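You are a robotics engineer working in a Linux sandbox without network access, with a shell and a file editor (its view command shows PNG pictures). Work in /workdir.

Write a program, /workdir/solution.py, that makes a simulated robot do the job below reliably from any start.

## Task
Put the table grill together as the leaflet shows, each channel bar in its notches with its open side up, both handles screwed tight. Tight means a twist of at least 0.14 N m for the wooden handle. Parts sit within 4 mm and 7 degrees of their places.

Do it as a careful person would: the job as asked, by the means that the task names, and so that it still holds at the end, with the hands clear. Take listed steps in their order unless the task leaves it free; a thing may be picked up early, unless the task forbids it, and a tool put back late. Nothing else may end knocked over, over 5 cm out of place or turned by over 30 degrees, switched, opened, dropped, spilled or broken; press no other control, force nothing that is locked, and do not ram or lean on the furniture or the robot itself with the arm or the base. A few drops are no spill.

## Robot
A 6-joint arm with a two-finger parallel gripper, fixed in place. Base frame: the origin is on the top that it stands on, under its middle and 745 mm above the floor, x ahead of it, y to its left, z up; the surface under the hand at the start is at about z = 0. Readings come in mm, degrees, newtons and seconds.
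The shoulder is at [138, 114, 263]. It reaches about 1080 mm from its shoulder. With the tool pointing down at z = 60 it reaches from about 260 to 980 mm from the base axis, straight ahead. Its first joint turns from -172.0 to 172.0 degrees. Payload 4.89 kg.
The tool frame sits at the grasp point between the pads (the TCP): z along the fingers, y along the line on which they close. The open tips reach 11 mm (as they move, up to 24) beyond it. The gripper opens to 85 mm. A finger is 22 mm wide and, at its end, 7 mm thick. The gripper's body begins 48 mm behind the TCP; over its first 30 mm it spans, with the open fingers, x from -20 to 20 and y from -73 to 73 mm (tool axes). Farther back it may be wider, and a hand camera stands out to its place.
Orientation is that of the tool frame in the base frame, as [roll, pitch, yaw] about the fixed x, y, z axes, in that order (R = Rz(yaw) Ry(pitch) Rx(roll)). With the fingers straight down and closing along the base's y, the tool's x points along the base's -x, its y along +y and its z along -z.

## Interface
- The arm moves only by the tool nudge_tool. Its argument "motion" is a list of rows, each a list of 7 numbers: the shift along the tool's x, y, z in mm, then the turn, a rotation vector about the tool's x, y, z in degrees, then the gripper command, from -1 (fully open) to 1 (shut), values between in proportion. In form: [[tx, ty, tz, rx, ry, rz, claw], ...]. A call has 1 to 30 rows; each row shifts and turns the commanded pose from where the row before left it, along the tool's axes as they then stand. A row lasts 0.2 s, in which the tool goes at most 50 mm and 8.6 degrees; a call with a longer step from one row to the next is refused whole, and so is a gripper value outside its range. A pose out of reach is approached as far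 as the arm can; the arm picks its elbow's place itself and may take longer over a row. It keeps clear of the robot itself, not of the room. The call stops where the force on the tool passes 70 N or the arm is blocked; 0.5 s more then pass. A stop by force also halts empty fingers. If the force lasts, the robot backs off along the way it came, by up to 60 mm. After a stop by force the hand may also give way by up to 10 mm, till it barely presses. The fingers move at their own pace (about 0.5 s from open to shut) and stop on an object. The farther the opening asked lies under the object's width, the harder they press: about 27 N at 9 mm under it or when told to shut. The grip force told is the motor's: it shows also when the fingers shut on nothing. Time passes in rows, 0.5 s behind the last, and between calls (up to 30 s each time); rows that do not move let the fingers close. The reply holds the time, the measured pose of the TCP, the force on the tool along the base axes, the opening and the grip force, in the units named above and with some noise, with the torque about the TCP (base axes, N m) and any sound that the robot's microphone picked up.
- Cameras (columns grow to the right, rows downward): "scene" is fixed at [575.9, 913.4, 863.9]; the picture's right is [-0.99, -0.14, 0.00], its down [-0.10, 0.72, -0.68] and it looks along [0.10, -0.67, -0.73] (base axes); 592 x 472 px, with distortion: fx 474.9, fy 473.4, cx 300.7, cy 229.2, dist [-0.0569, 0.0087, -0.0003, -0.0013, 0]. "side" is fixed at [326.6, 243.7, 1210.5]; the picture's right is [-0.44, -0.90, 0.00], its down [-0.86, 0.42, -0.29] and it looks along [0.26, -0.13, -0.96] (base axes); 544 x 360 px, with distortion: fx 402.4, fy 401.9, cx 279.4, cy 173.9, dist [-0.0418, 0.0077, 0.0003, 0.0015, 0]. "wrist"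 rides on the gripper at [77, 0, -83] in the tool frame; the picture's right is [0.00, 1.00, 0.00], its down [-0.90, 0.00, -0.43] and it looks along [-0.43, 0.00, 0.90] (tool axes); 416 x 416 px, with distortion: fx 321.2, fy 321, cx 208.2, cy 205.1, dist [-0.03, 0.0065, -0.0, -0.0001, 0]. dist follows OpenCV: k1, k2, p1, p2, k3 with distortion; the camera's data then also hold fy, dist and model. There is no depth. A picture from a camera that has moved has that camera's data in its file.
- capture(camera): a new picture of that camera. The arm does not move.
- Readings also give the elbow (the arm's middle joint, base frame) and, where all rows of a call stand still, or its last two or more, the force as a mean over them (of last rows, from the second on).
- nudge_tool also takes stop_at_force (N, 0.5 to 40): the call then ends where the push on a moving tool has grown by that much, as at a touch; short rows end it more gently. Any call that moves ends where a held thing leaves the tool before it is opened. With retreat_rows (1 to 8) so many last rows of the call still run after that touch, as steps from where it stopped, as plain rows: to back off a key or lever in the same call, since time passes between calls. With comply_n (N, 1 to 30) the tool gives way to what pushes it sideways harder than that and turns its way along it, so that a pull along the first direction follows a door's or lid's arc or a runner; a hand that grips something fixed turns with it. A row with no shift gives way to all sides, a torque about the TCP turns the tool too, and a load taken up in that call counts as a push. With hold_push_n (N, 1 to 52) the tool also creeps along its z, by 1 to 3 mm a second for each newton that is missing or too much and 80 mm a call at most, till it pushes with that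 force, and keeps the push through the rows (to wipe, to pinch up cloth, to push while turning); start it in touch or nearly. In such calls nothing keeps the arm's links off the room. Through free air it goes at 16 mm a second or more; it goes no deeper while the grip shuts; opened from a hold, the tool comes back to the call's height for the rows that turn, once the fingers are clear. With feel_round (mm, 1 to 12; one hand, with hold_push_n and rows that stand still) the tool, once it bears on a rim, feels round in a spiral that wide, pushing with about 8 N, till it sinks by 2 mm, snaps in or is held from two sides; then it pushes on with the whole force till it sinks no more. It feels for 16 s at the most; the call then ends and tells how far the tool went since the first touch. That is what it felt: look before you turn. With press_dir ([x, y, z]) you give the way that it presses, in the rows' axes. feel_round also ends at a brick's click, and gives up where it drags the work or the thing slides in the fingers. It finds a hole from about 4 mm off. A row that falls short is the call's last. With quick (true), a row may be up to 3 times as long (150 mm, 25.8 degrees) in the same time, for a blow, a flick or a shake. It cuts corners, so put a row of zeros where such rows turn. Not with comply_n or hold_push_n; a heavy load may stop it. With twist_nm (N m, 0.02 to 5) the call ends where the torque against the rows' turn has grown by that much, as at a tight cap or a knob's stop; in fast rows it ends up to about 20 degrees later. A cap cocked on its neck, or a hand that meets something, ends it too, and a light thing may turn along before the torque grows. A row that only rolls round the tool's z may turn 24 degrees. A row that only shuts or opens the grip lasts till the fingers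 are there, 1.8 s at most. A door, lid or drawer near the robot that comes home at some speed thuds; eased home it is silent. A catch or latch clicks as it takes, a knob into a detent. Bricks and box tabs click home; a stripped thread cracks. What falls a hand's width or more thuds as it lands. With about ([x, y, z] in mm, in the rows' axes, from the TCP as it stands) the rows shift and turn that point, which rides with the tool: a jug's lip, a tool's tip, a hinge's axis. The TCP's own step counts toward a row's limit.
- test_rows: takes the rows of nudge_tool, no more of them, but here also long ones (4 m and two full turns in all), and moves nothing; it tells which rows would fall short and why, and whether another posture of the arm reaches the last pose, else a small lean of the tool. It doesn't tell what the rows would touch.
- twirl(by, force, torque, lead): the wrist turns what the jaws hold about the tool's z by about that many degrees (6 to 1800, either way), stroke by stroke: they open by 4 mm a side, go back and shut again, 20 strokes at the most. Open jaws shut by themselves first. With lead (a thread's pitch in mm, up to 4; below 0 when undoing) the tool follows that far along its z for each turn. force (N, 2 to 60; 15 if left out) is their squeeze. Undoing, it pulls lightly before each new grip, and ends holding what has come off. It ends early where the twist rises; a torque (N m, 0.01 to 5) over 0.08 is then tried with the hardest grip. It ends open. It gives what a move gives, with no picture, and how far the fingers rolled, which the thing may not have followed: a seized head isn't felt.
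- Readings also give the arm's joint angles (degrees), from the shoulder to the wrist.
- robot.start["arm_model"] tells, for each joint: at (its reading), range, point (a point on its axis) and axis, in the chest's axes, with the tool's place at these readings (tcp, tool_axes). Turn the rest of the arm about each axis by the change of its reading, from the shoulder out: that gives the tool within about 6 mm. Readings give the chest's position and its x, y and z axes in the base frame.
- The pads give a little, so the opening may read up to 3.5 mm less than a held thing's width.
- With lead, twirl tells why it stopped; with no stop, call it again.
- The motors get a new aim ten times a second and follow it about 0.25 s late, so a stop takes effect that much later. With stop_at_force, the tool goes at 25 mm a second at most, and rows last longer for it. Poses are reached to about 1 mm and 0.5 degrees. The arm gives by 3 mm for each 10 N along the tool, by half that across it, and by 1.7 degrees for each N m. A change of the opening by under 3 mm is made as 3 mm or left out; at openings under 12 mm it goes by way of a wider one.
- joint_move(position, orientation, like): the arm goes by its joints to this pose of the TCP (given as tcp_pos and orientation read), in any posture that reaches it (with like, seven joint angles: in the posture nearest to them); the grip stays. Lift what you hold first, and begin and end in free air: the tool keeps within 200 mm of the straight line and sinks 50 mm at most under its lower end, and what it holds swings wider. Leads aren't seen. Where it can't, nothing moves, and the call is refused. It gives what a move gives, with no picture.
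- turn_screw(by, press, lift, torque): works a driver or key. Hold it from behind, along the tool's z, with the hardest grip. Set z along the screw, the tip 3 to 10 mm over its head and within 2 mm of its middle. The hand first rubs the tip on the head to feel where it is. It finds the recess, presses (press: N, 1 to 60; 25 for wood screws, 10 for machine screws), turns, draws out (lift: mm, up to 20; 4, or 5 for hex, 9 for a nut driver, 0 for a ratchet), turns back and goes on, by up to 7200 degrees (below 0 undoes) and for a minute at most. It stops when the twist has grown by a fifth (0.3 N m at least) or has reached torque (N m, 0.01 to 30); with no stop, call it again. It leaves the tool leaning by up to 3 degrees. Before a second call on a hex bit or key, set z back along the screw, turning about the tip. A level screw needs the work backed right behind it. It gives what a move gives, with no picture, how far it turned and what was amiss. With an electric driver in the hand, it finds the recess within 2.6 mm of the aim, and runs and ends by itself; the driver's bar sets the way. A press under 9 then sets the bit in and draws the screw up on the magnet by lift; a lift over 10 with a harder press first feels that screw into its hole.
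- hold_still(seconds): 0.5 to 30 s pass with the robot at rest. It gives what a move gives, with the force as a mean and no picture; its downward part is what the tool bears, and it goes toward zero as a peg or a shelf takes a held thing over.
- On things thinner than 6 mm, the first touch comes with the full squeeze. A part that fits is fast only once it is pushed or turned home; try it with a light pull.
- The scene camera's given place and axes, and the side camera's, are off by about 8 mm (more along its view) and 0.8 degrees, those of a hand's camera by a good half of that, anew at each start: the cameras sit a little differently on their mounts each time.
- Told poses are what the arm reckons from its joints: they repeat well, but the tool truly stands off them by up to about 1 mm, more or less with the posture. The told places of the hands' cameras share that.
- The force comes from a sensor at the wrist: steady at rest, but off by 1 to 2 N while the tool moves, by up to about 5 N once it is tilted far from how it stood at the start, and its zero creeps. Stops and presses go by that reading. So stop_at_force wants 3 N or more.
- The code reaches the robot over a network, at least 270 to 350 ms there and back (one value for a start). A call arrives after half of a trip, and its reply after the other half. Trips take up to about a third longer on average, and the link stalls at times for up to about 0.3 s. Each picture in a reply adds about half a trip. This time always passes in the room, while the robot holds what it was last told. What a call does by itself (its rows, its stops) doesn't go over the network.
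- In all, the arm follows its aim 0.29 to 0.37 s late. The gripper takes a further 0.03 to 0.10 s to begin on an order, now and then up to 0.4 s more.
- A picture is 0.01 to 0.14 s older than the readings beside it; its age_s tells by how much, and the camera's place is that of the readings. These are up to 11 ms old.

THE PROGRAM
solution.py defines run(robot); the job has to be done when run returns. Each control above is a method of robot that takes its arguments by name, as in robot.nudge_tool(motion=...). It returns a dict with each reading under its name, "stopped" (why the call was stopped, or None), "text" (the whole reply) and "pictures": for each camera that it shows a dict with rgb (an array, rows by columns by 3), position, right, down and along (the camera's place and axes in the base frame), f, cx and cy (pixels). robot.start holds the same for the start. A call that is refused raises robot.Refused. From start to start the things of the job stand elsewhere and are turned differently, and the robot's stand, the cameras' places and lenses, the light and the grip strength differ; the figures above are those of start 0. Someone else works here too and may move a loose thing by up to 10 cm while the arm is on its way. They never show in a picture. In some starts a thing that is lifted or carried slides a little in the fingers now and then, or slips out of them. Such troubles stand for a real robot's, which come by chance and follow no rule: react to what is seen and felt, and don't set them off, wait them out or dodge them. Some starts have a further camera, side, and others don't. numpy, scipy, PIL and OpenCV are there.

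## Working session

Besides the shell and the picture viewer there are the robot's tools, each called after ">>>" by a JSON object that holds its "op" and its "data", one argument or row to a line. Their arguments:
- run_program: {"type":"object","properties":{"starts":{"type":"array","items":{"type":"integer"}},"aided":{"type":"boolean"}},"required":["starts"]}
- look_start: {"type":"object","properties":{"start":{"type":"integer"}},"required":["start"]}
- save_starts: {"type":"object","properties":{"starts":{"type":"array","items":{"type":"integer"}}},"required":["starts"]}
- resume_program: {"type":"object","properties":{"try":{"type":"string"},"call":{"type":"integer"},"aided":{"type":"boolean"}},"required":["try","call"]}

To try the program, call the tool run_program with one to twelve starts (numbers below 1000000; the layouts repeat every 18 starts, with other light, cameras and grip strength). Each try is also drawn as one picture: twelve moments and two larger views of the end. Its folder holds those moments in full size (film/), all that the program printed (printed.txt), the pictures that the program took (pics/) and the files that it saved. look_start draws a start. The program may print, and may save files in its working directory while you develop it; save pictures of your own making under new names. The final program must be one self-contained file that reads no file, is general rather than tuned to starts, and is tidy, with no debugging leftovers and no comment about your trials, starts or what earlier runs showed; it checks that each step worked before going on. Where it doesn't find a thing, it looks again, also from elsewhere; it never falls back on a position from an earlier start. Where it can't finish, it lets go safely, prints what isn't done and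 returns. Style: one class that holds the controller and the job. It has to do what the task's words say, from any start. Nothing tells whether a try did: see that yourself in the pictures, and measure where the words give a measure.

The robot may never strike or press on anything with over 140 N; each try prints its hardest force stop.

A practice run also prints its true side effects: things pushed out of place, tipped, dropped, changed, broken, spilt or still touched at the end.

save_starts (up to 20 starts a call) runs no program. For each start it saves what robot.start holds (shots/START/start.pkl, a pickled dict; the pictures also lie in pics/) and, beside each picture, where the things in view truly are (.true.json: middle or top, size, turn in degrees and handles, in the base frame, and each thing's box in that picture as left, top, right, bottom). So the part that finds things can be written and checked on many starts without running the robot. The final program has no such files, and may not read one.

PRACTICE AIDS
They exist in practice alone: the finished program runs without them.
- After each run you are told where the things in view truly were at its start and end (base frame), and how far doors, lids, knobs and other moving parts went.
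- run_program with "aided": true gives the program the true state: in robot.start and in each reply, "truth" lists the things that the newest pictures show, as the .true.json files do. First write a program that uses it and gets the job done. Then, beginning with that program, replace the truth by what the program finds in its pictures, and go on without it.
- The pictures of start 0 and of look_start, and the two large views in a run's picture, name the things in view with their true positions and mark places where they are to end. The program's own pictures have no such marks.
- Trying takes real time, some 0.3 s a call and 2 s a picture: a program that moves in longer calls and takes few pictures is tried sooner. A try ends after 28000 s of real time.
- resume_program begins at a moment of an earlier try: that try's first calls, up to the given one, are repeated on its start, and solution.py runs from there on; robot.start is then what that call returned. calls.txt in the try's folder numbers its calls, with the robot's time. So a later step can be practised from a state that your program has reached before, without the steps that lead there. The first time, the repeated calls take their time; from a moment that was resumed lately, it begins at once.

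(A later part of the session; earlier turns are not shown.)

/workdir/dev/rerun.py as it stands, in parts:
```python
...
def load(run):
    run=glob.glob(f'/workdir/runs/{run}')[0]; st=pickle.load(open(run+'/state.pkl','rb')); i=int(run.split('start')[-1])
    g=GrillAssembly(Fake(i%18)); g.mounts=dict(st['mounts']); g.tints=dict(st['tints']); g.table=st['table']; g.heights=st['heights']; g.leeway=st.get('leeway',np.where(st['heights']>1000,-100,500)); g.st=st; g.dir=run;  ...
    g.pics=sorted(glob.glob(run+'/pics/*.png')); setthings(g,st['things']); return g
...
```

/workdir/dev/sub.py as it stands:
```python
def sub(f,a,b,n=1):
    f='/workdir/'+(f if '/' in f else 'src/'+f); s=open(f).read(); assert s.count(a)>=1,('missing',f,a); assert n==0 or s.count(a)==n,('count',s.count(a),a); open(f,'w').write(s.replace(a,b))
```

View /workdir/start0/pics/000_scene.png

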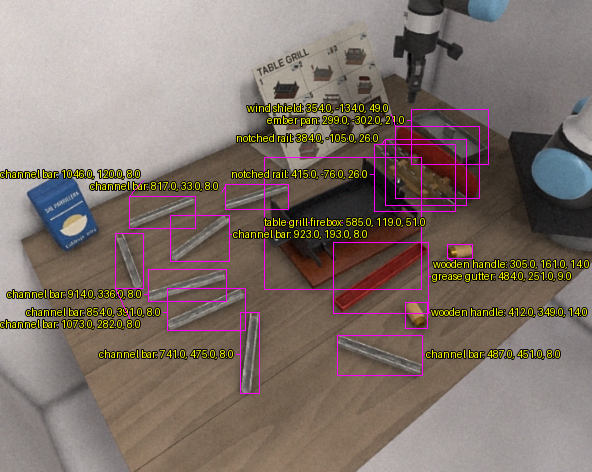

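```bash
cd /workdir; python3 dev/ins.py 017_start[0123] | cut -c1-230; ls runs/017_start0 runs/017_start0/film | head -40
```

```text
== 017_start0
p-1 TAKE_ST low [0.2, 0.2, 2.6]
p18 pan !! advance ('the fingers did not shut on it')
p20 TAKE_ST
p36 pan | held [-0.5, 1.3, 0.3] -0.4 t0 fb [-0.2, 0.8] fit 0.0,1.1,-0.2 low [-0.2, -0.2, -0.6]
p41 gutter | held [-1.1, 1.7, 0.1] 0.5 t0 fb [0.1, 1.1] fit 0.0,1.3,-1.4 low [-1.0, 0.0, 0.7]
p46 rail | held [0.5, 0.8, 0.1] 0.4 t2 fb [0.3, 1.0] fit 0.5,0.2,-0.7 FR:sank low [1.2, -0.9, -0.4]
p51 rail | held [-0.1, 0.0, -0.6] 0.5 t0 fb [0.4, 0.9] fit 0.7,0.3,0.2 low [-0.7, -0.3, 0.3]
p56 shield | held [-3.0, 1.4, 0.4] 0.5 t0 fb [-0.3, 0.9] fit 0.0,0.2,-0.1 FR:sank low [-1.5, -0.1, -0.3]
p61 bar | held [0.7, 1.1, -0.3] 0.4 t3 fb [0.0, 0.7] fit 0.1,0.2,-0.2 low [0.2, -0.5, 0.2]
p66 bar | held [0.2, 0.9, -0.4] 0.4 t2 fb [0.2, 0.6] fit -0.1,0.7,-0.4 FR:none low [-5.5, 2.3, -0.8] -> is_seated False
p71 bar | held [1.8, 0.8, 0.7] 0.2 t3 fb [0.2, 0.9] fit 1.1,0.3,0.9 FR:none low [-1.4, 0.7, -0.1]
p75 bar | held [-1.9, -0.2, 0.0] -0.2 t3 fb [0.1, 0.9] fit 0.3,1.4,-0.4 low [-0.5, 0.1, 0.1]
p80 bar | held [0.4, 0.5, -0.4] 0.5 t3 fb [0.5, 0.8] fit -0.7,0.6,-0.5 low [0.8, -0.3, 0.2]
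p85 bar | held [1.1, -0.2, -0.1] 0.4 t3 fb [0.0, 0.9] fit -0.1,0.9,0.2 FR:none low [-4.3, -1.5, -0.9] -> is_seated False
p90 bar | held [0.1, -0.2, -1.3] -0.3 t3 fb [0.3, 1.1] fit 0.7,2.2,0.1 low [-0.2, -0.0, -0.2]
p94 bar | held [0.7, 1.0, -0.0] -0.5 t3 fb [0.8, 1.1] fit -0.1,0.8,-0.7 low [-0.3, 0.5, 0.2]
p99 bar | held [-0.2, -1.2, 0.4] 0.4 t3 fb [0.4, 0.8] fit -0.3,0.4,0.8 low [0.3, -0.5, 0.1]
p104 bar | held [-0.5, 0.2, 0.6] 1.0 t3 fb [0.1, 0.9] fit -0.4,0.7,0.6 FR:sank low [-1.0, 2.2, -0.2]
== 017_start1
p-1 TAKE_ST
p16 pan | held [3.9, 0.3, -1.3] 0.2 t0 fb [0.4, -0.2] fit 0.4,2.9,0.6 FR:sank low [4.9, 1.4, -2.0]
p21 gutter | held [0.4, 0.0, -0.4] 0.5 t0 fb [1.0, -0.2] fit 0.0,0.3,-0.5 low [-0.2, 0.2, 0.5]
p26 rail | held [1.0, -0.2, 0.3] 0.4 t8 fb [0.8, -0.3] fit -3.0,0.3,-1.4 low [-0.1, 0.0, 0.1]
p31 rail | held [-0.3, 0.5, -0.2] 0.0 t0 fb [0.9, -0.3] fit 1.3,0.4,0.5 FR:sank low [0.0, 0.6, -0.8]
p36 shield | held [-3.8, 0.7, -0.1] 0.3 t0 fb [0.9, -0.4] fit 0.0,0.2,0.0 FR:sank low [-5.2, -0.0, -0.8]
p41 bar !! advance ('it slipped out of the fingers')
p43 TAKE_ST
p59 bar | held [0.7, 0.3, 2.1] 0.2 t3 fb [0.5, -0.4] fit -0.2,-1.0,0.7 low [-0.8, -0.1, 1.9]
p64 bar | held [0.2, -0.4, -0.4] 0.1 t3 fb [0.1, -0.3] fit -0.3,0.5,-0.1 FR:sank low [-0.3, -1.9, -0.4]
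p69 bar | held [1.0, -0.6, -0.2] -0.1 t3 fb [1.0, -0.7] fit -1.5,0.2,-0.1 low [0.4, -0.4, -0.2]
p74 bar | held [0.5, -0.0, -0.5] -0.2 t3 fb [1.1, -0.8] fit -1.4,0.9,-0.5 low [-0.7, -0.4, -0.1]
p79 bar | held [-0.1, 1.1, -0.1] -0.1 t3 fb [0.6, -0.3] fit 0.1,0.9,-0.6 low [-0.9, 0.0, 0.1]
p84 bar | held [-0.1, 0.2, 0.3] -0.1 t3 fb [0.5, -0.1] fit -0.3,0.5,-0.6 FR:none low [4.0, 0.3, -1.4] -> is_seated False
p89 bar | held [0.6, 1.1, 0.5] -0.1 t3 fb [0.5, -0.4] fit -1.2,0.7,-0.6 FR:none low [10.8, 0.9, -0.9] -> is_seated False
p93 bar | held [-0.7, -0.1, -0.4] 0.2 t3 fb [0.3, -0.6] fit -0.1,0.8,-0.7 low [-0.4, 0.6, -0.4]
p97 bar | held [0.9, 0.3, -0.0] 0.5 t2 fb [0.2, 0.0] fit -0.9,0.7,-0.6 FR:sank low [-2.2, 1.6, -0.6]
p102 bar | held [0.7, -1.0, 0.3] 0.1 t3 fb [0.5, -0.3] fit -0.0,1.0,0.7 FR:sank low [-0.3, -1.1, -0.2]
== 017_start2
p-1 TAKE_ST
p16 pan | held [1.1, 0.5, 0.4] 0.1 t0 fb [0.4, 0.4] fit -3.2,3.1,-0.5 low [0.3, -0.1, -0.2]
p21 gutter | held [0.1, 0.3, -0.9] -0.3 t0 fb [0.8, 0.3] fit -0.0,-0.2,-0.7 low [-0.0, -0.0, 0.3]
p26 rail | held [0.5, -0.6, 0.2] 0.4 t9 fb [0.6, -0.3] fit -3.7,-0.0,-0.7 low [-0.2, 0.3, -0.2]
p31 rail | held [0.9, -0.2, 0.1] 0.4 t0 fb [0.7, 0.0] fit 0.2,-0.0,-0.2 low [0.2, -0.5, 0.2] -> is_seated False
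p36 rail | held [-0.3, 0.4, 0.1] 0.4 t0 fb [0.6, 0.1] fit 0.4,-0.3,0.2 low [0.6, 0.2, 0.2] -> is_seated False
p40 rail | held [0.3, -0.1, -0.3] -0.1 t0 fb [0.6, 0.2] fit -0.1,-0.1,0.1 low [0.0, 0.1, 0.3] -> is_seated False
p44 rail | held [-0.4, 0.4, 0.0] -0.2 t0 fb [0.7, 0.3] fit 0.5,-0.3,-0.2 low [0.2, -0.2, 0.4] -> is_seated False
p48 rail | held [-0.1, 1.0, -0.5] 0.5 t0 fb [0.7, -0.3] fit 0.5,-0.1,0.5 low [0.3, 0.2, 0.2] -> is_seated False
p52 rail | held [-0.9, -0.6, -0.1] 0.3 t1 fb [0.5, -0.3] fit 1.2,0.0,0.4 FR:sank low [-1.1, -0.7, -0.1] -> is_seated False
p56 rail | held [-0.4, -0.8, -0.1] -0.3 t0 fb [0.6, -0.2] fit 0.6,-0.3,0.2 FR:none low [-1.6, -0.7, -2.1] -> is_seated False
p60 rail | held [-0.3, -0.3, -1.2] -0.4 t1 fb [0.7, 0.0] fit -0.1,0.3,-0.1 low [-0.0, -0.1, -0.7]
p64 shield | held [-6.3, 0.6, -0.4] -0.4 t0 fb [0.5, 0.1] fit 0.1,0.1,-0.3 FR:sank low [-5.9, 0.0, -1.2]
p69 bar | held [-0.9, 0.1, -0.0] -0.3 t3 fb [0.9, 0.3] fit 0.1,0.3,-0.2 low [0.4, 0.0, 0.2]
p74 bar | held [-1.1, 0.4, 0.4] 0.2 t3 fb [0.8, 0.0] fit 0.5,0.3,-0.3 low [0.2, -0.2, 0.2]
p79 bar | held [0.6, 0.6, 0.1] 0.2 t3 fb [0.8, 0.2] fit -1.1,0.3,-0.1 low [0.3, -0.1, 0.2]
p84 bar | held [-0.0, -0.4, 0.1] 0.1 t3 fb [1.0, -0.2] fit -0.7,0.4,-0.5 low [0.2, 0.1, 0.1]
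p89 bar | held [0.0, -0.8, -0.2] 0.5 t3 fb [0.8, -0.0] fit -0.8,0.6,-0.3 FR:sank low [-0.3, -0.5, -0.3]
p94 bar | held [-0.9, -0.1, -0.1] 0.3 t3 fb [0.7, 0.5] fit 0.2,0.5,-0.2 low [0.1, 0.3, 0.0]
p99 bar | held [-1.0, -0.3, 1.0] -0.1 t3 fb [0.7, 0.6] fit 0.9,0.4,0.6 low [0.4, 0.1, 0.3]
p104 bar | held [0.3, -0.3, -0.4] 0.0 t3 fb [0.6, 0.6] fit 0.7,1.4,0.2 low [-0.6, -0.5, 0.3]
== 017_start3
p-1 TAKE_ST
p16 pan | held [0.6, -0.1, -0.3] 0.4 t0 fb [0.1, 0.8] fit -0.1,-1.5,-0.2 FR:sank low [-0.9, -2.4, -1.1]
p21 gutter | held [-0.1, 0.8, -0.2] -0.1 t0 fb [0.5, 0.1] fit 0.0,0.5,-1.1 low [-0.2, -0.6, 0.4]
p26 rail | held [0.6, 0.4, 0.1] 0.4 t5 fb [0.7, 0.7] fit -1.6,0.4,0.5 low [-0.9, -0.0, -0.1]
p31 rail | held [0.2, 0.2, -0.1] 0.4 t0 fb [0.8, 0.5] fit 0.1,0.1,-0.5 low [-0.5, -0.4, 0.4]
p36 shield | held [-4.8, 0.4, -0.3] -0.3 t0 fb [0.6, 0.7] fit 0.2,-0.0,-0.4 FR:sank low [-5.3, -0.2, -0.8]
p41 bar !! advance ('the fingers met something')
p43 TAKE_ST
p59 bar | held [-0.6, 0.2, -0.5] -0.1 t3 fb [-0.0, 0.7] fit -0.0,1.0,-0.6 FR:sank low [1.4, 2.0, -0.1]
p64 bar | held [-0.4, -0.4, -0.2] 0.5 t3 fb [1.0, 0.2] fit 1.8,0.0,0.3 low [0.1, -0.0, -0.1]
p69 bar | held [-0.1, -0.1, 0.8] 0.5 t3 fb [1.5, 0.9] fit 1.3,1.1,-0.1 low [-0.5, -0.7, 0.4]
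p74 bar | held [0.1, -1.0, -0.1] -0.3 t3 fb [0.6, 0.5] fit 1.7,-0.0,0.5 low [0.6, 0.3, 0.0]
p79 bar | held [0.1, 0.7, 0.7] -0.2 t3 fb [1.2, 1.0] fit -1.0,0.5,-0.3 FR:sank low [-1.0, 3.5, 0.1]
p84 bar | held [0.4, -0.0, -0.7] 0.5 t3 fb [0.5, 0.4] fit -2.2,0.2,-0.3 FR:sank low [0.4, -1.5, -0.5]
p89 bar | held [-0.4, -0.8, 1.0] 0.9 t3 fb [1.5, 0.7] fit 1.3,0.6,-1.2 FR:sank low [-0.0, -1.3, 0.6]
p94 bar | held [-0.3, -0.0, -0.0] -0.3 t3 fb [0.6, 0.4] fit -0.1,1.1,-0.9 low [0.2, 0.0, 0.2]
runs/017_start0:
calls.txt
film
film.png
log.txt
pics
printed.txt
solution.py
state.pkl

runs/017_start0/film:
00_0s.png
01_31s.png
02_80s.png
03_124s.png
04_185s.png
05_269s.png
06_372s.png
07_512s.png
08_705s.png
09_824s.png
10_967s.png
11_1095s.png
```

```bash
cd /workdir; cat dev/rerun.py dev/off.py | head -90; ls dev v | head -120
```

```text
from off import *
def load(run):
    run=glob.glob(f'/workdir/runs/{run}')[0]; st=pickle.load(open(run+'/state.pkl','rb')); i=int(run.split('start')[-1])
    g=GrillAssembly(Fake(i%18)); g.mounts=dict(st['mounts']); g.tints=dict(st['tints']); g.table=st['table']; g.heights=st['heights']; g.leeway=st.get('leeway',np.where(st['heights']>1000,-100,500)); g.st=st; g.dir=run; g.i=i
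    g.pics=sorted(glob.glob(run+'/pics/*.png')); setthings(g,st['things']); return g
def setthings(g,ths):
    g.things=[SimpleNamespace(kind=t['kind'],pose=t['pose'],seat=t['seat'],base=t['base'],held=t.get('held')) for t in ths]
    for t in g.things: t.base=next((o for o in g.things if o.kind==t.base),None)
    g.firebox=next((t for t in g.things if t.kind=='firebox'),None)
def pic(g,k,state=False):
    e=[v for v in g.st['views'] if v['index']==k][0]; f=g.pics[k+len(g.pics)-len(g.st['views'])]
    d=json.load(open(f[:-4]+'.json')); d['rgb']=cv2.imread(f)[...,::-1].copy(); g.robot.pic=d; g.reading=dict(g.reading,**e['reading'])
    if state: setthings(g,e['things'])
    v=g.look(e['camera']); v.e=e; return v
def ortho(g,views,step=3):
    R=abs(g.table[:2,:2]).sum(1).max()+40; P=g.grid(g.table[:3,3],R,step); tot=w=0
    for v in views:
        px=g.project(v,P); r=g.eye(v)[:3,3]-P; k=(g.sample(v.clear,px,cv2.INTER_NEAREST)*(r[...,2]/norm(r,axis=-1))**10)[...,None]
        tot=tot+k*g.sample(v.lens['rgb'],px); w=w+k
    return (255*(tot/(w+1e-12)/255)**0.7)[...,::-1].astype(np.uint8).copy(),P
def roompic(g,views,step=3):
    im,P=ortho(g,views,step); H=g.heights[g.cells(P)]
    col=cv2.applyColorMap(np.clip(H*255/280,0,255).astype(np.uint8),cv2.COLORMAP_JET); m=(H>0)&(H<1000); im[m]=im[m]*0.55+col[m]*0.45; im[H>1000]=im[H>1000]*0.5+np.array([60,0,60])
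    for t in g.things:
        c=apply(t.pose,np.array([[-1,-1,0],[1,-1,0],[1,1,0],[-1,1,0]])*EXTENTS[t.kind]); cv2.polylines(im,[np.rint((c[:,:2]-P[0,0,:2])/step).astype(np.int32)],True,(0,255,0))
    return im[::-1]
def sweep_views(g):
    n=next(v['index'] for v in g.st['views'] if v['things']); return [pic(g,k) for k in range(1,n)]
import sys,json,pickle,glob,time; sys.path.insert(0,'/workdir')
from main import *
CAM=np.eye(4); CAM[:3,:3]=Rotation.from_matrix(np.array([[0,1,0],[-0.902,0,-0.432],[-0.432,0,0.902]]).T).as_matrix(); CAM[:3,3]=77,0,-83
KIND={'table grill firebox':'firebox','ember pan':'pan','grease gutter':'gutter','notched rail':'rail','wind shield':'shield','channel bar':'bar','wooden handle':'handle'}
class Fake:
    def __init__(s,i=1): s.start=pickle.load(open(f'/workdir/shots/{i}/start.pkl','rb')); s.pic=None
    def capture(s,camera): return {'pictures':{camera:s.pic or s.start['pictures'][camera]}}
def view(g,png,gap=85):
    d=json.load(open(png[:-4]+'.json')); d['rgb']=cv2.imread(png)[...,::-1].copy(); g.robot.pic=d
    cam=png[:-4].split('_')[-1]
    if cam=='wrist':
        T=frame(*d['position']); T[:3,:3]=Rotation.from_matrix(np.array([d['right'],d['down'],d['along']]).T).as_matrix(); T=T@inv(CAM)
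        g.reading=dict(g.reading,tcp_pos=T[:3,3],orientation=Rotation.from_matrix(T[:3,:3]).as_euler('xyz',degrees=True),finger_gap=gap)
    return g.look(cam)
def thing_of(t):
    k=KIND[t['name']]; yaw=t['yaw']+(90 if k=='bar' else 180 if k=='handle' else 0)
    return SimpleNamespace(kind=k,pose=frame(*t['centre'][:2],t['foot_top_z'][0],rz=yaw))
def truth(i):
    th={}
    for f in glob.glob(f'/workdir/shots/{i%18}/pics/*.true.json'):
        for t in json.load(open(f))['things']: th[(t['name'],tuple(t['centre']))]=t
    out=[thing_of(t) for t in th.values()]
    sh=[t for t in out if t.kind=='shield'][0]; r=min([t for t in out if t.kind=='rail'],key=lambda t:norm(t.pose[:2,3]-sh.pose[:2,3]))
    T=raised(r.pose,-9)
    if steps(T,sh.pose)[1]<0: T=T@frame(rz=180)
    return out+[SimpleNamespace(kind='rack',pose=T)]
def err(kind,T,P):
    c=[steps(T,P)]+([steps(T,P@frame(rz=180))] if kind in SYMMETRIC else [])
    return min(c,key=lambda s:abs(s[5]))
def overlay(g,v,things,s=2,gamma=0.55,col=(0,255,0)):
    rgb=v.lens['rgb'][...,::-1].copy(); rgb[v.clear==0]=rgb[v.clear==0]*0.6+np.array([40,0,0])
    im=cv2.resize(rgb,None,fx=s,fy=s,interpolation=cv2.INTER_CUBIC); im=(255*(im/255.)**gamma).astype(np.uint8)
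    for t in things:
        W=apply(t.pose,EDGES[t.kind][0]); W=W[~hidden_by(g.solid(things),g.eye(v)[:3,3],W)]
        for u,w in (g.project(v,W)+0.5)*s-0.5:
            if 0<=u<im.shape[1]-2 and 0<=w<im.shape[0]-2: im[int(w):int(w)+2,int(u):int(u)+2]=col
    return im
def tile(ims,cols,out='/workdir/v/m.png'):
    H=max(i.shape[0] for i in ims);W=max(i.shape[1] for i in ims)
    ims=[np.pad(i,((0,H-i.shape[0]),(0,W-i.shape[1]),(0,0))) for i in ims]; ims+=[ims[0]*0]*(-len(ims)%cols)
    cv2.imwrite(out,np.vstack([np.hstack(ims[i:i+cols]) for i in range(0,len(ims),cols)]))
np.set_printoptions(suppress=True,linewidth=200,precision=2)
dev:
c1.py
c2.py
e1.py
e2.py
e3.py
e4.py
e5.py
e6.py
e7.py
fix1.npy
geo.py
ins.py
j_nohandles.py
j_prep.py
j_reach.py
kin.py
lg.sh
log.py
m1.py
m2.py
m3.py
m4.py
m5.py
m6.py
mount1.npy
off.py
ov.py
r1.py
rect.py
rerun.py
rooms
src_015
sub.py
t1.py
t10.py
t11.py
t12.py
t13.py
t2.py
t3.py
t4.py
t5.py
t6.py
t7.py
t8.py
t9.py
x.py

v:
a.png
all_a.png
all_b.png
b.png
c.png
kin
m.png
m2.png
r0.png
r1.png
sc0.png
sc1.png
sc2.png
```

View /workdir/runs/017_start3/film.png

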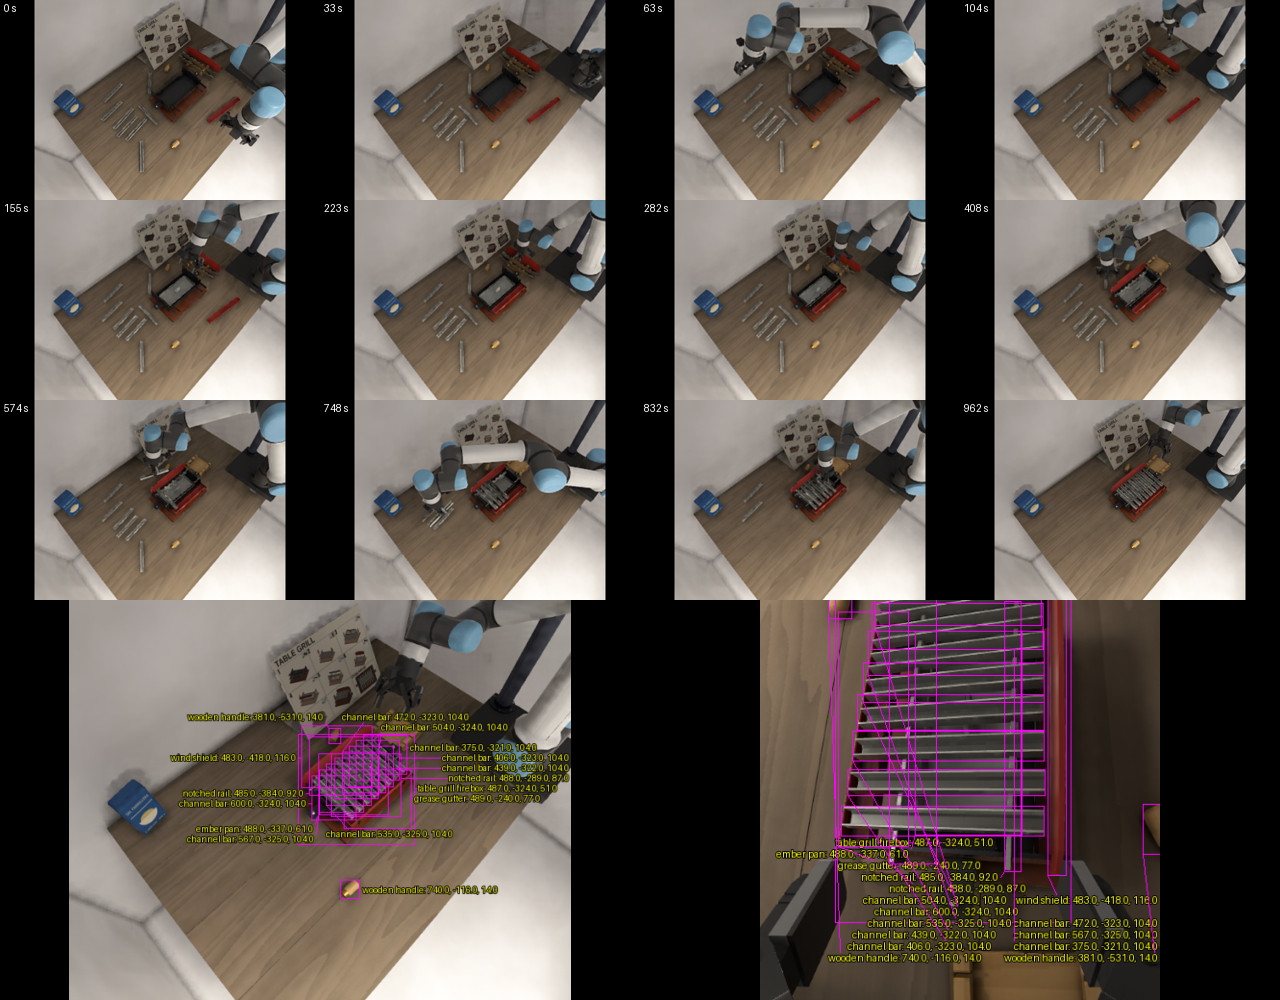

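```bash
cd /workdir; cat runs/017_start3/printed.txt | head -50; ls shots/0 shots/0/pics; python3 - <<'E'
import json
d=json.load(open('/workdir/shots/0/pics/'+[f for f in __import__('os').listdir('/workdir/shots/0/pics') if 'side.true' in f][0]))
print(d.keys()); 
for t in d['things'][:30]: print({k:v for k,v in t.items() if k!='box'})
E
```

```text
channel bar 1: the fingers met something
the grill is put together
shots/0:
pics
start.pkl

shots/0/pics:
000_scene.json
000_scene.png
000_scene.true.json
000_side.json
000_side.png
000_side.true.json
000_wrist.json
000_wrist.png
000_wrist.true.json
dict_keys(['time_s', 'things'])
{'name': 'table grill firebox', 'centre': [585.0, 119.0, 51.0], 'size': [388.0, 220.0, 101.0], 'yaw': -140.0, 'tilt': 0, 'foot_top_z': [0.0, 101.0]}
{'name': 'ember pan', 'centre': [299.0, -302.0, 21.0], 'size': [230.0, 100.0, 42.0], 'yaw': -53.0, 'tilt': 0, 'foot_top_z': [0.0, 42.0]}
{'name': 'grease gutter', 'centre': [484.0, 251.0, 9.0], 'size': [267.0, 32.0, 18.0], 'yaw': -135.0, 'tilt': 0, 'foot_top_z': [0.0, 18.0]}
{'name': 'notched rail', 'centre': [415.0, -76.0, 26.0], 'size': [298.0, 4.0, 34.0], 'yaw': -47.0, 'tilt': 0, 'foot_top_z': [9.0, 43.0]}
{'name': 'notched rail', 'centre': [384.0, -105.0, 26.0], 'size': [298.0, 4.0, 34.0], 'yaw': -47.0, 'tilt': 0, 'foot_top_z': [9.0, 43.0]}
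{'name': 'wind shield', 'centre': [354.0, -134.0, 49.0], 'size': [298.0, 4.0, 81.0], 'yaw': -47.0, 'tilt': 0, 'foot_top_z': [9.0, 90.0]}
{'name': 'channel bar', 'centre': [741.0, 475.0, 8.0], 'size': [17.0, 170.0, 16.0], 'yaw': -174.0, 'tilt': 0, 'foot_top_z': [0.0, 16.0]}
{'name': 'channel bar', 'centre': [487.0, 451.0, 8.0], 'size': [17.0, 170.0, 16.0], 'yaw': -105.0, 'tilt': 0, 'foot_top_z': [0.0, 16.0]}
{'name': 'channel bar', 'centre': [854.0, 391.0, 8.0], 'size': [17.0, 170.0, 16.0], 'yaw': -53.0, 'tilt': 0, 'foot_top_z': [0.0, 16.0]}
{'name': 'channel bar', 'centre': [923.0, 193.0, 8.0], 'size': [17.0, 170.0, 16.0], 'yaw': -34.0, 'tilt': 0, 'foot_top_z': [0.0, 16.0]}
{'name': 'channel bar', 'centre': [817.0, 33.0, 8.0], 'size': [17.0, 170.0, 16.0], 'yaw': 122.0, 'tilt': 0, 'foot_top_z': [0.0, 16.0]}
{'name': 'channel bar', 'centre': [914.0, 336.0, 8.0], 'size': [17.0, 170.0, 16.0], 'yaw': -61.0, 'tilt': 0, 'foot_top_z': [0.0, 16.0]}
{'name': 'channel bar', 'centre': [1073.0, 282.0, 8.0], 'size': [17.0, 170.0, 16.0], 'yaw': -144.0, 'tilt': 0, 'foot_top_z': [0.0, 16.0]}
{'name': 'channel bar', 'centre': [1046.0, 120.0, 8.0], 'size': [17.0, 170.0, 16.0], 'yaw': 129.0, 'tilt': 0, 'foot_top_z': [0.0, 16.0]}
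{'name': 'wooden handle', 'centre': [412.0, 349.0, 14.0], 'size': [28.0, 28.0, 54.0], 'yaw': -63.0, 'tilt': 91, 'foot_top_z': [0.0, 28.0]}
{'name': 'wooden handle', 'centre': [305.0, 161.0, 14.0], 'size': [28.0, 28.0, 54.0], 'yaw': -160.0, 'tilt': 91, 'foot_top_z': [0.0, 28.0]}
```

```bash
cd /workdir; ls runs; for r in runs/00[1-6]*; do echo $r $(ls $r/pics/*.png | wc -l); done; cat dev/rect.py | head -40; sed -n 1,40p dev/e1.py
```

```text
002_start7
003_start1
004_start1
005_start1
006_start1
007_start1
008_start1
009_start1
010_start1
013_start0
013_start1
013_start5
013_start9
014_start0
014_start1
014_start5
015_start0
015_start1
015_start2
015_start3
015_start4
015_start5
016_start1
017_start0
017_start1
017_start2
017_start3
017_start5
017_start9
runs/002_start7 3
runs/003_start1 4
runs/004_start1 17
runs/005_start1 14
runs/006_start1 15
from geo import *
def rect(cam,O,U,V,ur,vr,s=5,gamma=0.55,grid=10):
    us=np.arange(ur[0],ur[1],1/s);vs=np.arange(vr[1],vr[0],-1/s)
    P=np.array(O,float)+us[None,:,None]*np.array(U,float)+vs[:,None,None]*np.array(V,float)
    uv=cam.proj(P).astype(np.float32)
    im=cv2.remap(cam.rgb[...,::-1].copy(),uv[...,0],uv[...,1],cv2.INTER_CUBIC)
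    im=(255*(im/255.)**gamma).astype(np.uint8); ov=im.copy()
    for u in range(int(np.ceil(ur[0]/grid))*grid,int(ur[1]),grid):
        x=int(round((u-ur[0])*s));cv2.line(ov,(x,0),(x,im.shape[0]),(255,255,0),1)
    for v in range(int(np.ceil(vr[0]/grid))*grid,int(vr[1]),grid):
        y=int(round((vr[1]-v)*s));cv2.line(ov,(0,y),(im.shape[1],y),(255,255,0),1)
    im=cv2.addWeighted(im,0.8,ov,0.2,0)
    for u in range(int(np.ceil(ur[0]/grid))*grid,int(ur[1]),grid):
        cv2.putText(im,str(u),(int((u-ur[0])*s)-10,12),0,0.4,(0,255,255),1)
    for v in range(int(np.ceil(vr[0]/grid))*grid,int(vr[1]),grid):
        cv2.putText(im,str(v),(0,int((vr[1]-v)*s)+4),0,0.4,(0,255,255),1)
    return im
def stack(ims,out):
    W=max(i.shape[1] for i in ims)
    cv2.imwrite(out,np.vstack([np.pad(i,((0,4),(0,W-i.shape[1]),(0,0))) for i in ims]))
def run(robot):
    x=X(robot)
    print(robot.start['pictures']['side']['position'])
    x.move([200,-400,280],down(-90))
    p0,R0=x.pose()
    for az in (15,-165,-90,-60):
      for z in (200,):
        for tilt in (0,25):
            p=np.array([-88,-335,z]);R=down(az,tilt)
            r=robot.test_rows(motion=x.rows(p0,R0,p,R))
            print(az,z,tilt,{k:v for k,v in r.items() if k!='truth'})
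    x.move([400,-400,280],down(-90))
    # leaflet
    for i,(cx,cz) in enumerate([(400,190),(280,190),(160,190),(400,100),(280,100),(160,100)]):
        x.go([cx,-610-cz*0.6,cz],230,-90,40,f'leaf{i}')
    x.via(np.array([450,-330,280]),down(-90))
    for w in (85,40,20,10,0):
        x.grip(w); x.snap(f'g{w}')
    x.grip(85)
    # gripper seen from the scene camera
    c=robot.start['pictures']['scene']; print(c['position'],c['along'])
    x.save()
```

```bash
cd /workdir; ls runs/004_start1 runs/004_start1/pics | head -60; python3 - <<'E'
import cv2,glob,numpy as np
fs=sorted(glob.glob('/workdir/runs/004_start1/pics/*wrist.png'))[1:7]
ims=[cv2.resize((255*(cv2.imread(f)/255.)**0.7).astype(np.uint8),None,fx=1.25,fy=1.25,interpolation=cv2.INTER_CUBIC) for f in fs]
cv2.imwrite('/workdir/v/m.png',np.vstack([np.hstack(ims[:3]),np.hstack(ims[3:])]))
E
```

```text
runs/004_start1:
calls.txt
film
film.png
log.pkl
pics
printed.txt
solution.py

runs/004_start1/pics:
000_scene.json
000_scene.png
000_side.json
000_side.png
000_wrist.json
000_wrist.png
005_wrist.json
005_wrist.png
010_wrist.json
010_wrist.png
014_wrist.json
014_wrist.png
020_wrist.json
020_wrist.png
025_wrist.json
025_wrist.png
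030_wrist.json
030_wrist.png
034_wrist.json
034_wrist.png
039_wrist.json
039_wrist.png
044_wrist.json
044_wrist.png
049_wrist.json
049_wrist.png
054_wrist.json
054_wrist.png
060_wrist.json
060_wrist.png
065_wrist.json
065_wrist.png
070_wrist.json
070_wrist.png
```

View /workdir/v/m.png

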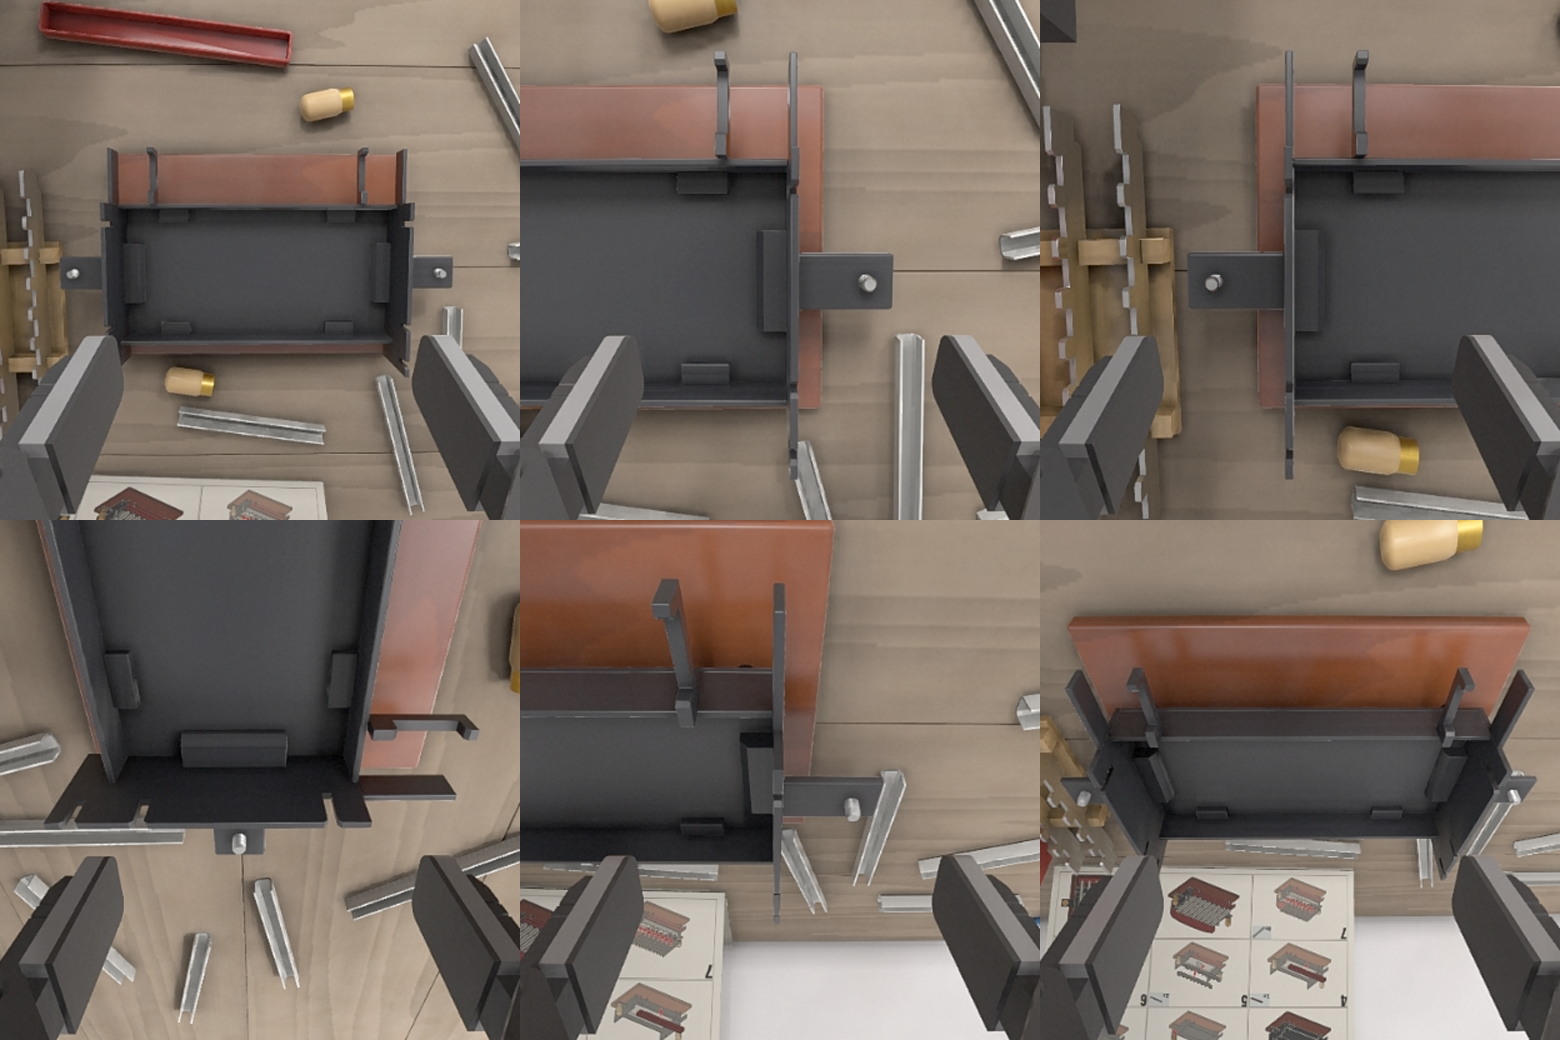

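```bash
cd /workdir; python3 - <<'E'
import cv2,glob,numpy as np
fs=sorted(glob.glob('/workdir/runs/005_start1/pics/*wrist.png'))[1:7]
print(fs)
ims=[cv2.resize(cv2.imread(f)[::-1,::-1],None,fx=1.25,fy=1.25,interpolation=cv2.INTER_CUBIC) for f in fs]
cv2.imwrite('/workdir/v/m.png',np.vstack([np.hstack(ims[:3]),np.hstack(ims[3:])]))
E
```

```text
['/workdir/runs/005_start1/pics/015_wrist.png', '/workdir/runs/005_start1/pics/017_wrist.png', '/workdir/runs/005_start1/pics/019_wrist.png', '/workdir/runs/005_start1/pics/023_wrist.png', '/workdir/runs/005_start1/pics/025_wrist.png', '/workdir/runs/005_start1/pics/028_wrist.png']
```

View /workdir/v/m.png

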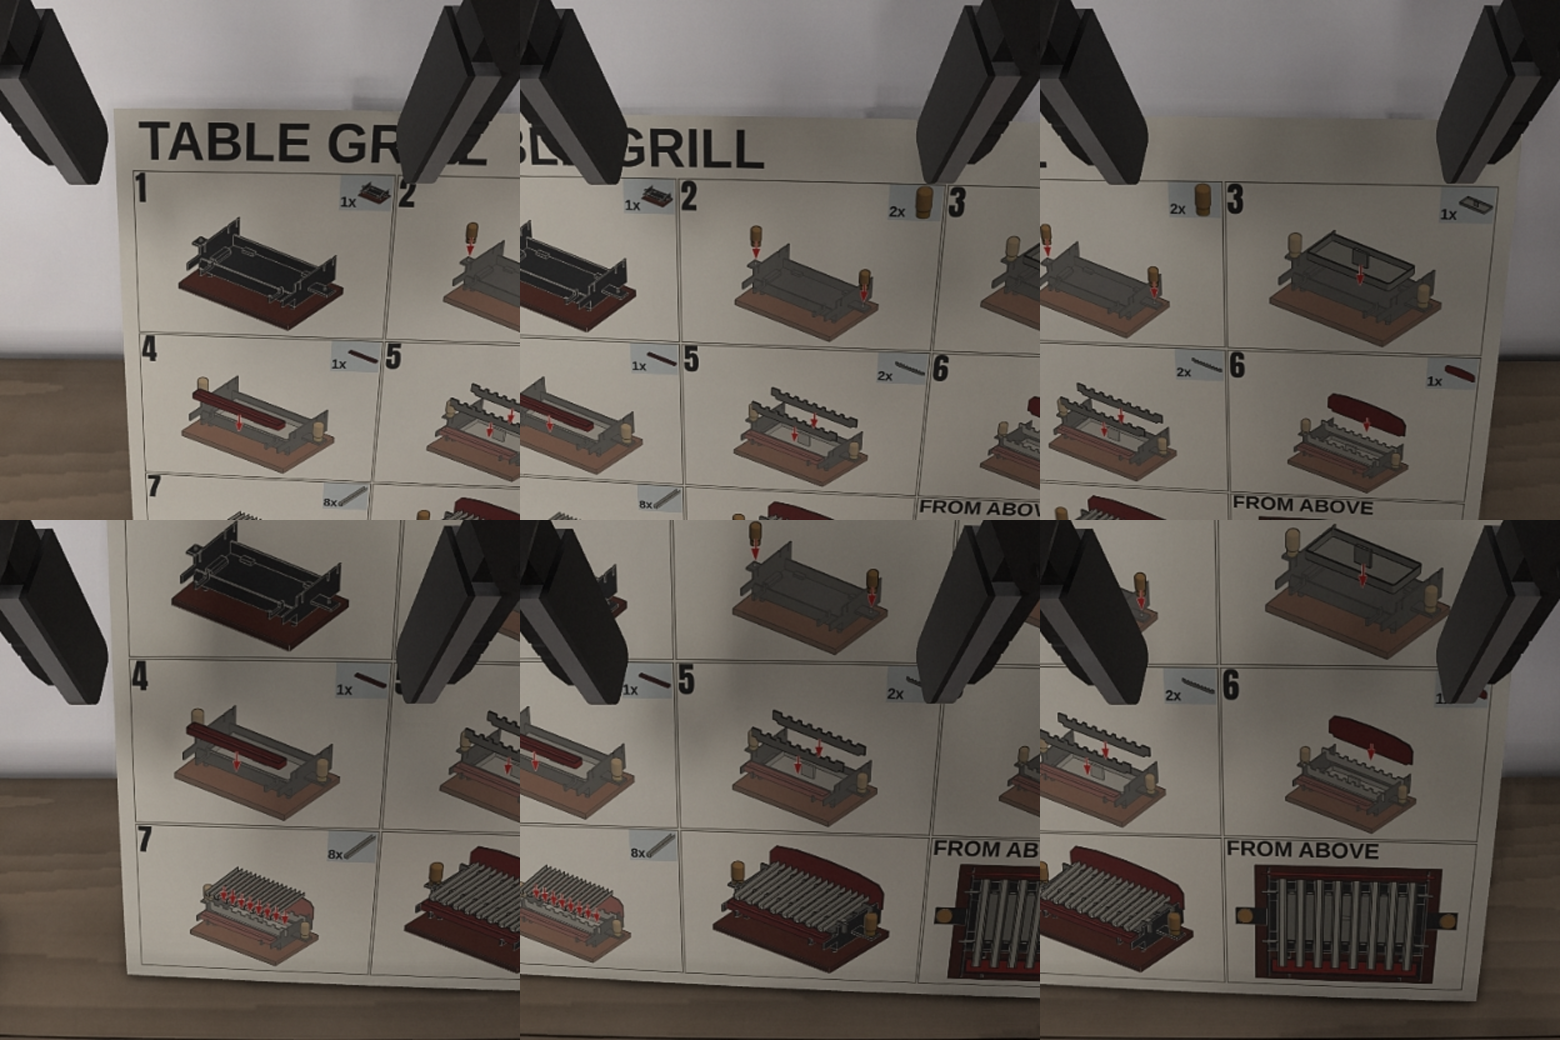

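```bash
cd /workdir; python3 - <<'E'
import cv2,glob,numpy as np
im=cv2.imread('/workdir/runs/005_start1/pics/028_wrist.png')[::-1,::-1]
c=im[265:380,145:350]
c=cv2.resize(c,None,fx=7,fy=7,interpolation=cv2.INTER_CUBIC)
c=(255*(c/255.)**0.6).astype(np.uint8)
cv2.imwrite('/workdir/v/m.png',c)
E
```

```text
(no output)
```

View /workdir/v/m.png

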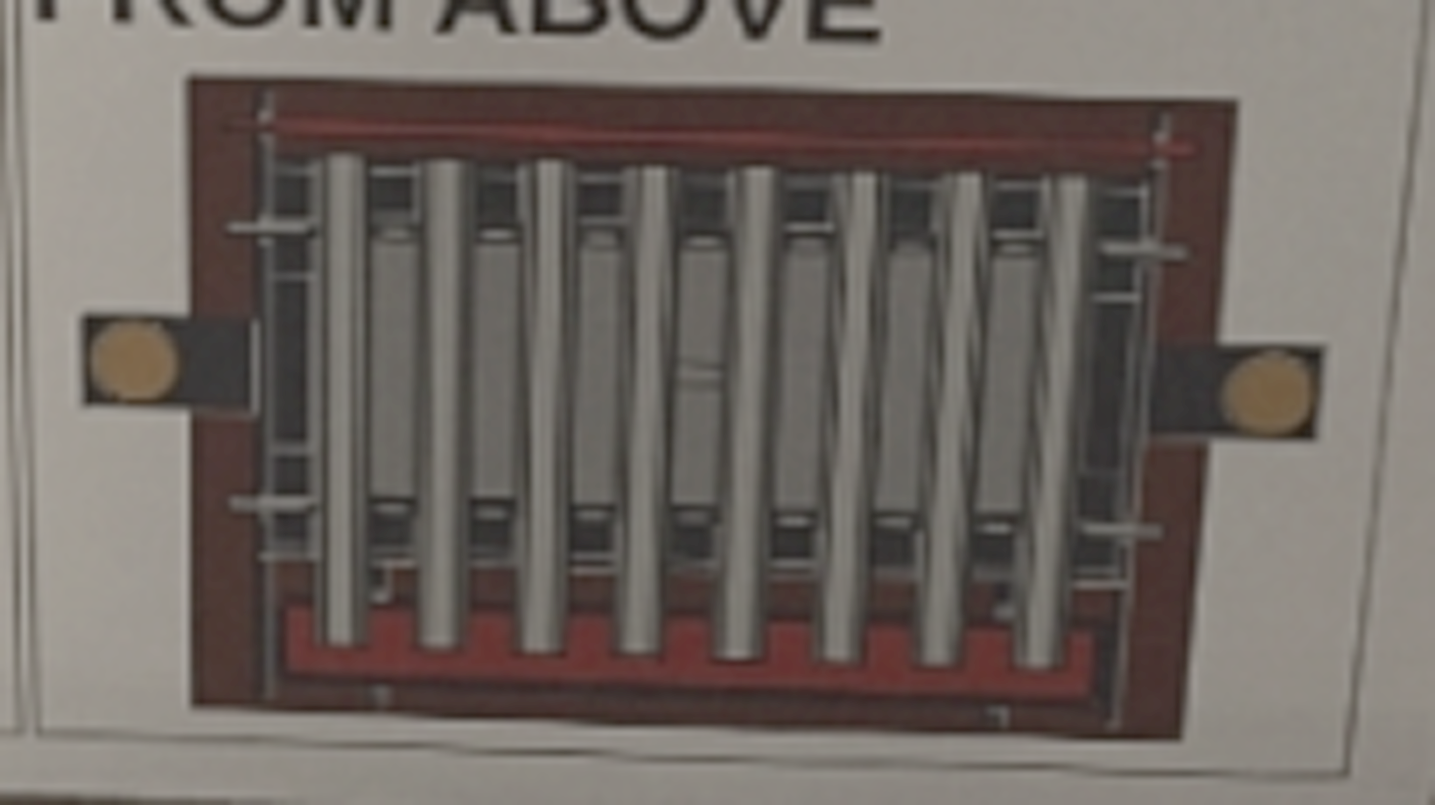

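```bash
cd /workdir; python3 - <<'E'
import cv2,numpy as np
H=cv2.getPerspectiveTransform(np.float32([[188,76],[1239,100],[1181,741],[192,706]]),np.float32([[-160,110],[160,110],[160,-110],[-160,-110]]))
P=np.float32([[[345,154],[343,648],[760,166],[737,660],[1073,176],[1037,670],[240,229],[245,503],[700,136],[133,360],[1268,393],[400,606],[400,678],[703,373]]])
print(cv2.perspectiveTransform(P,H).round(1))
E
```

```text
[[[-111.2   85.4]
  [-110.5  -86.7]
  [  16.9   84.8]
  [  16.9  -86.2]
  [ 112.1   84. ]
  [ 112.6  -86.1]
  [-143.9   59.4]
  [-142.5  -35.6]
  [  -1.9   94.2]
  [-178.2   13.5]
  [ 177.    13.3]
  [ -92.1  -70.8]
  [ -91.8  -97. ]
  [   2.1   14.6]]]
```

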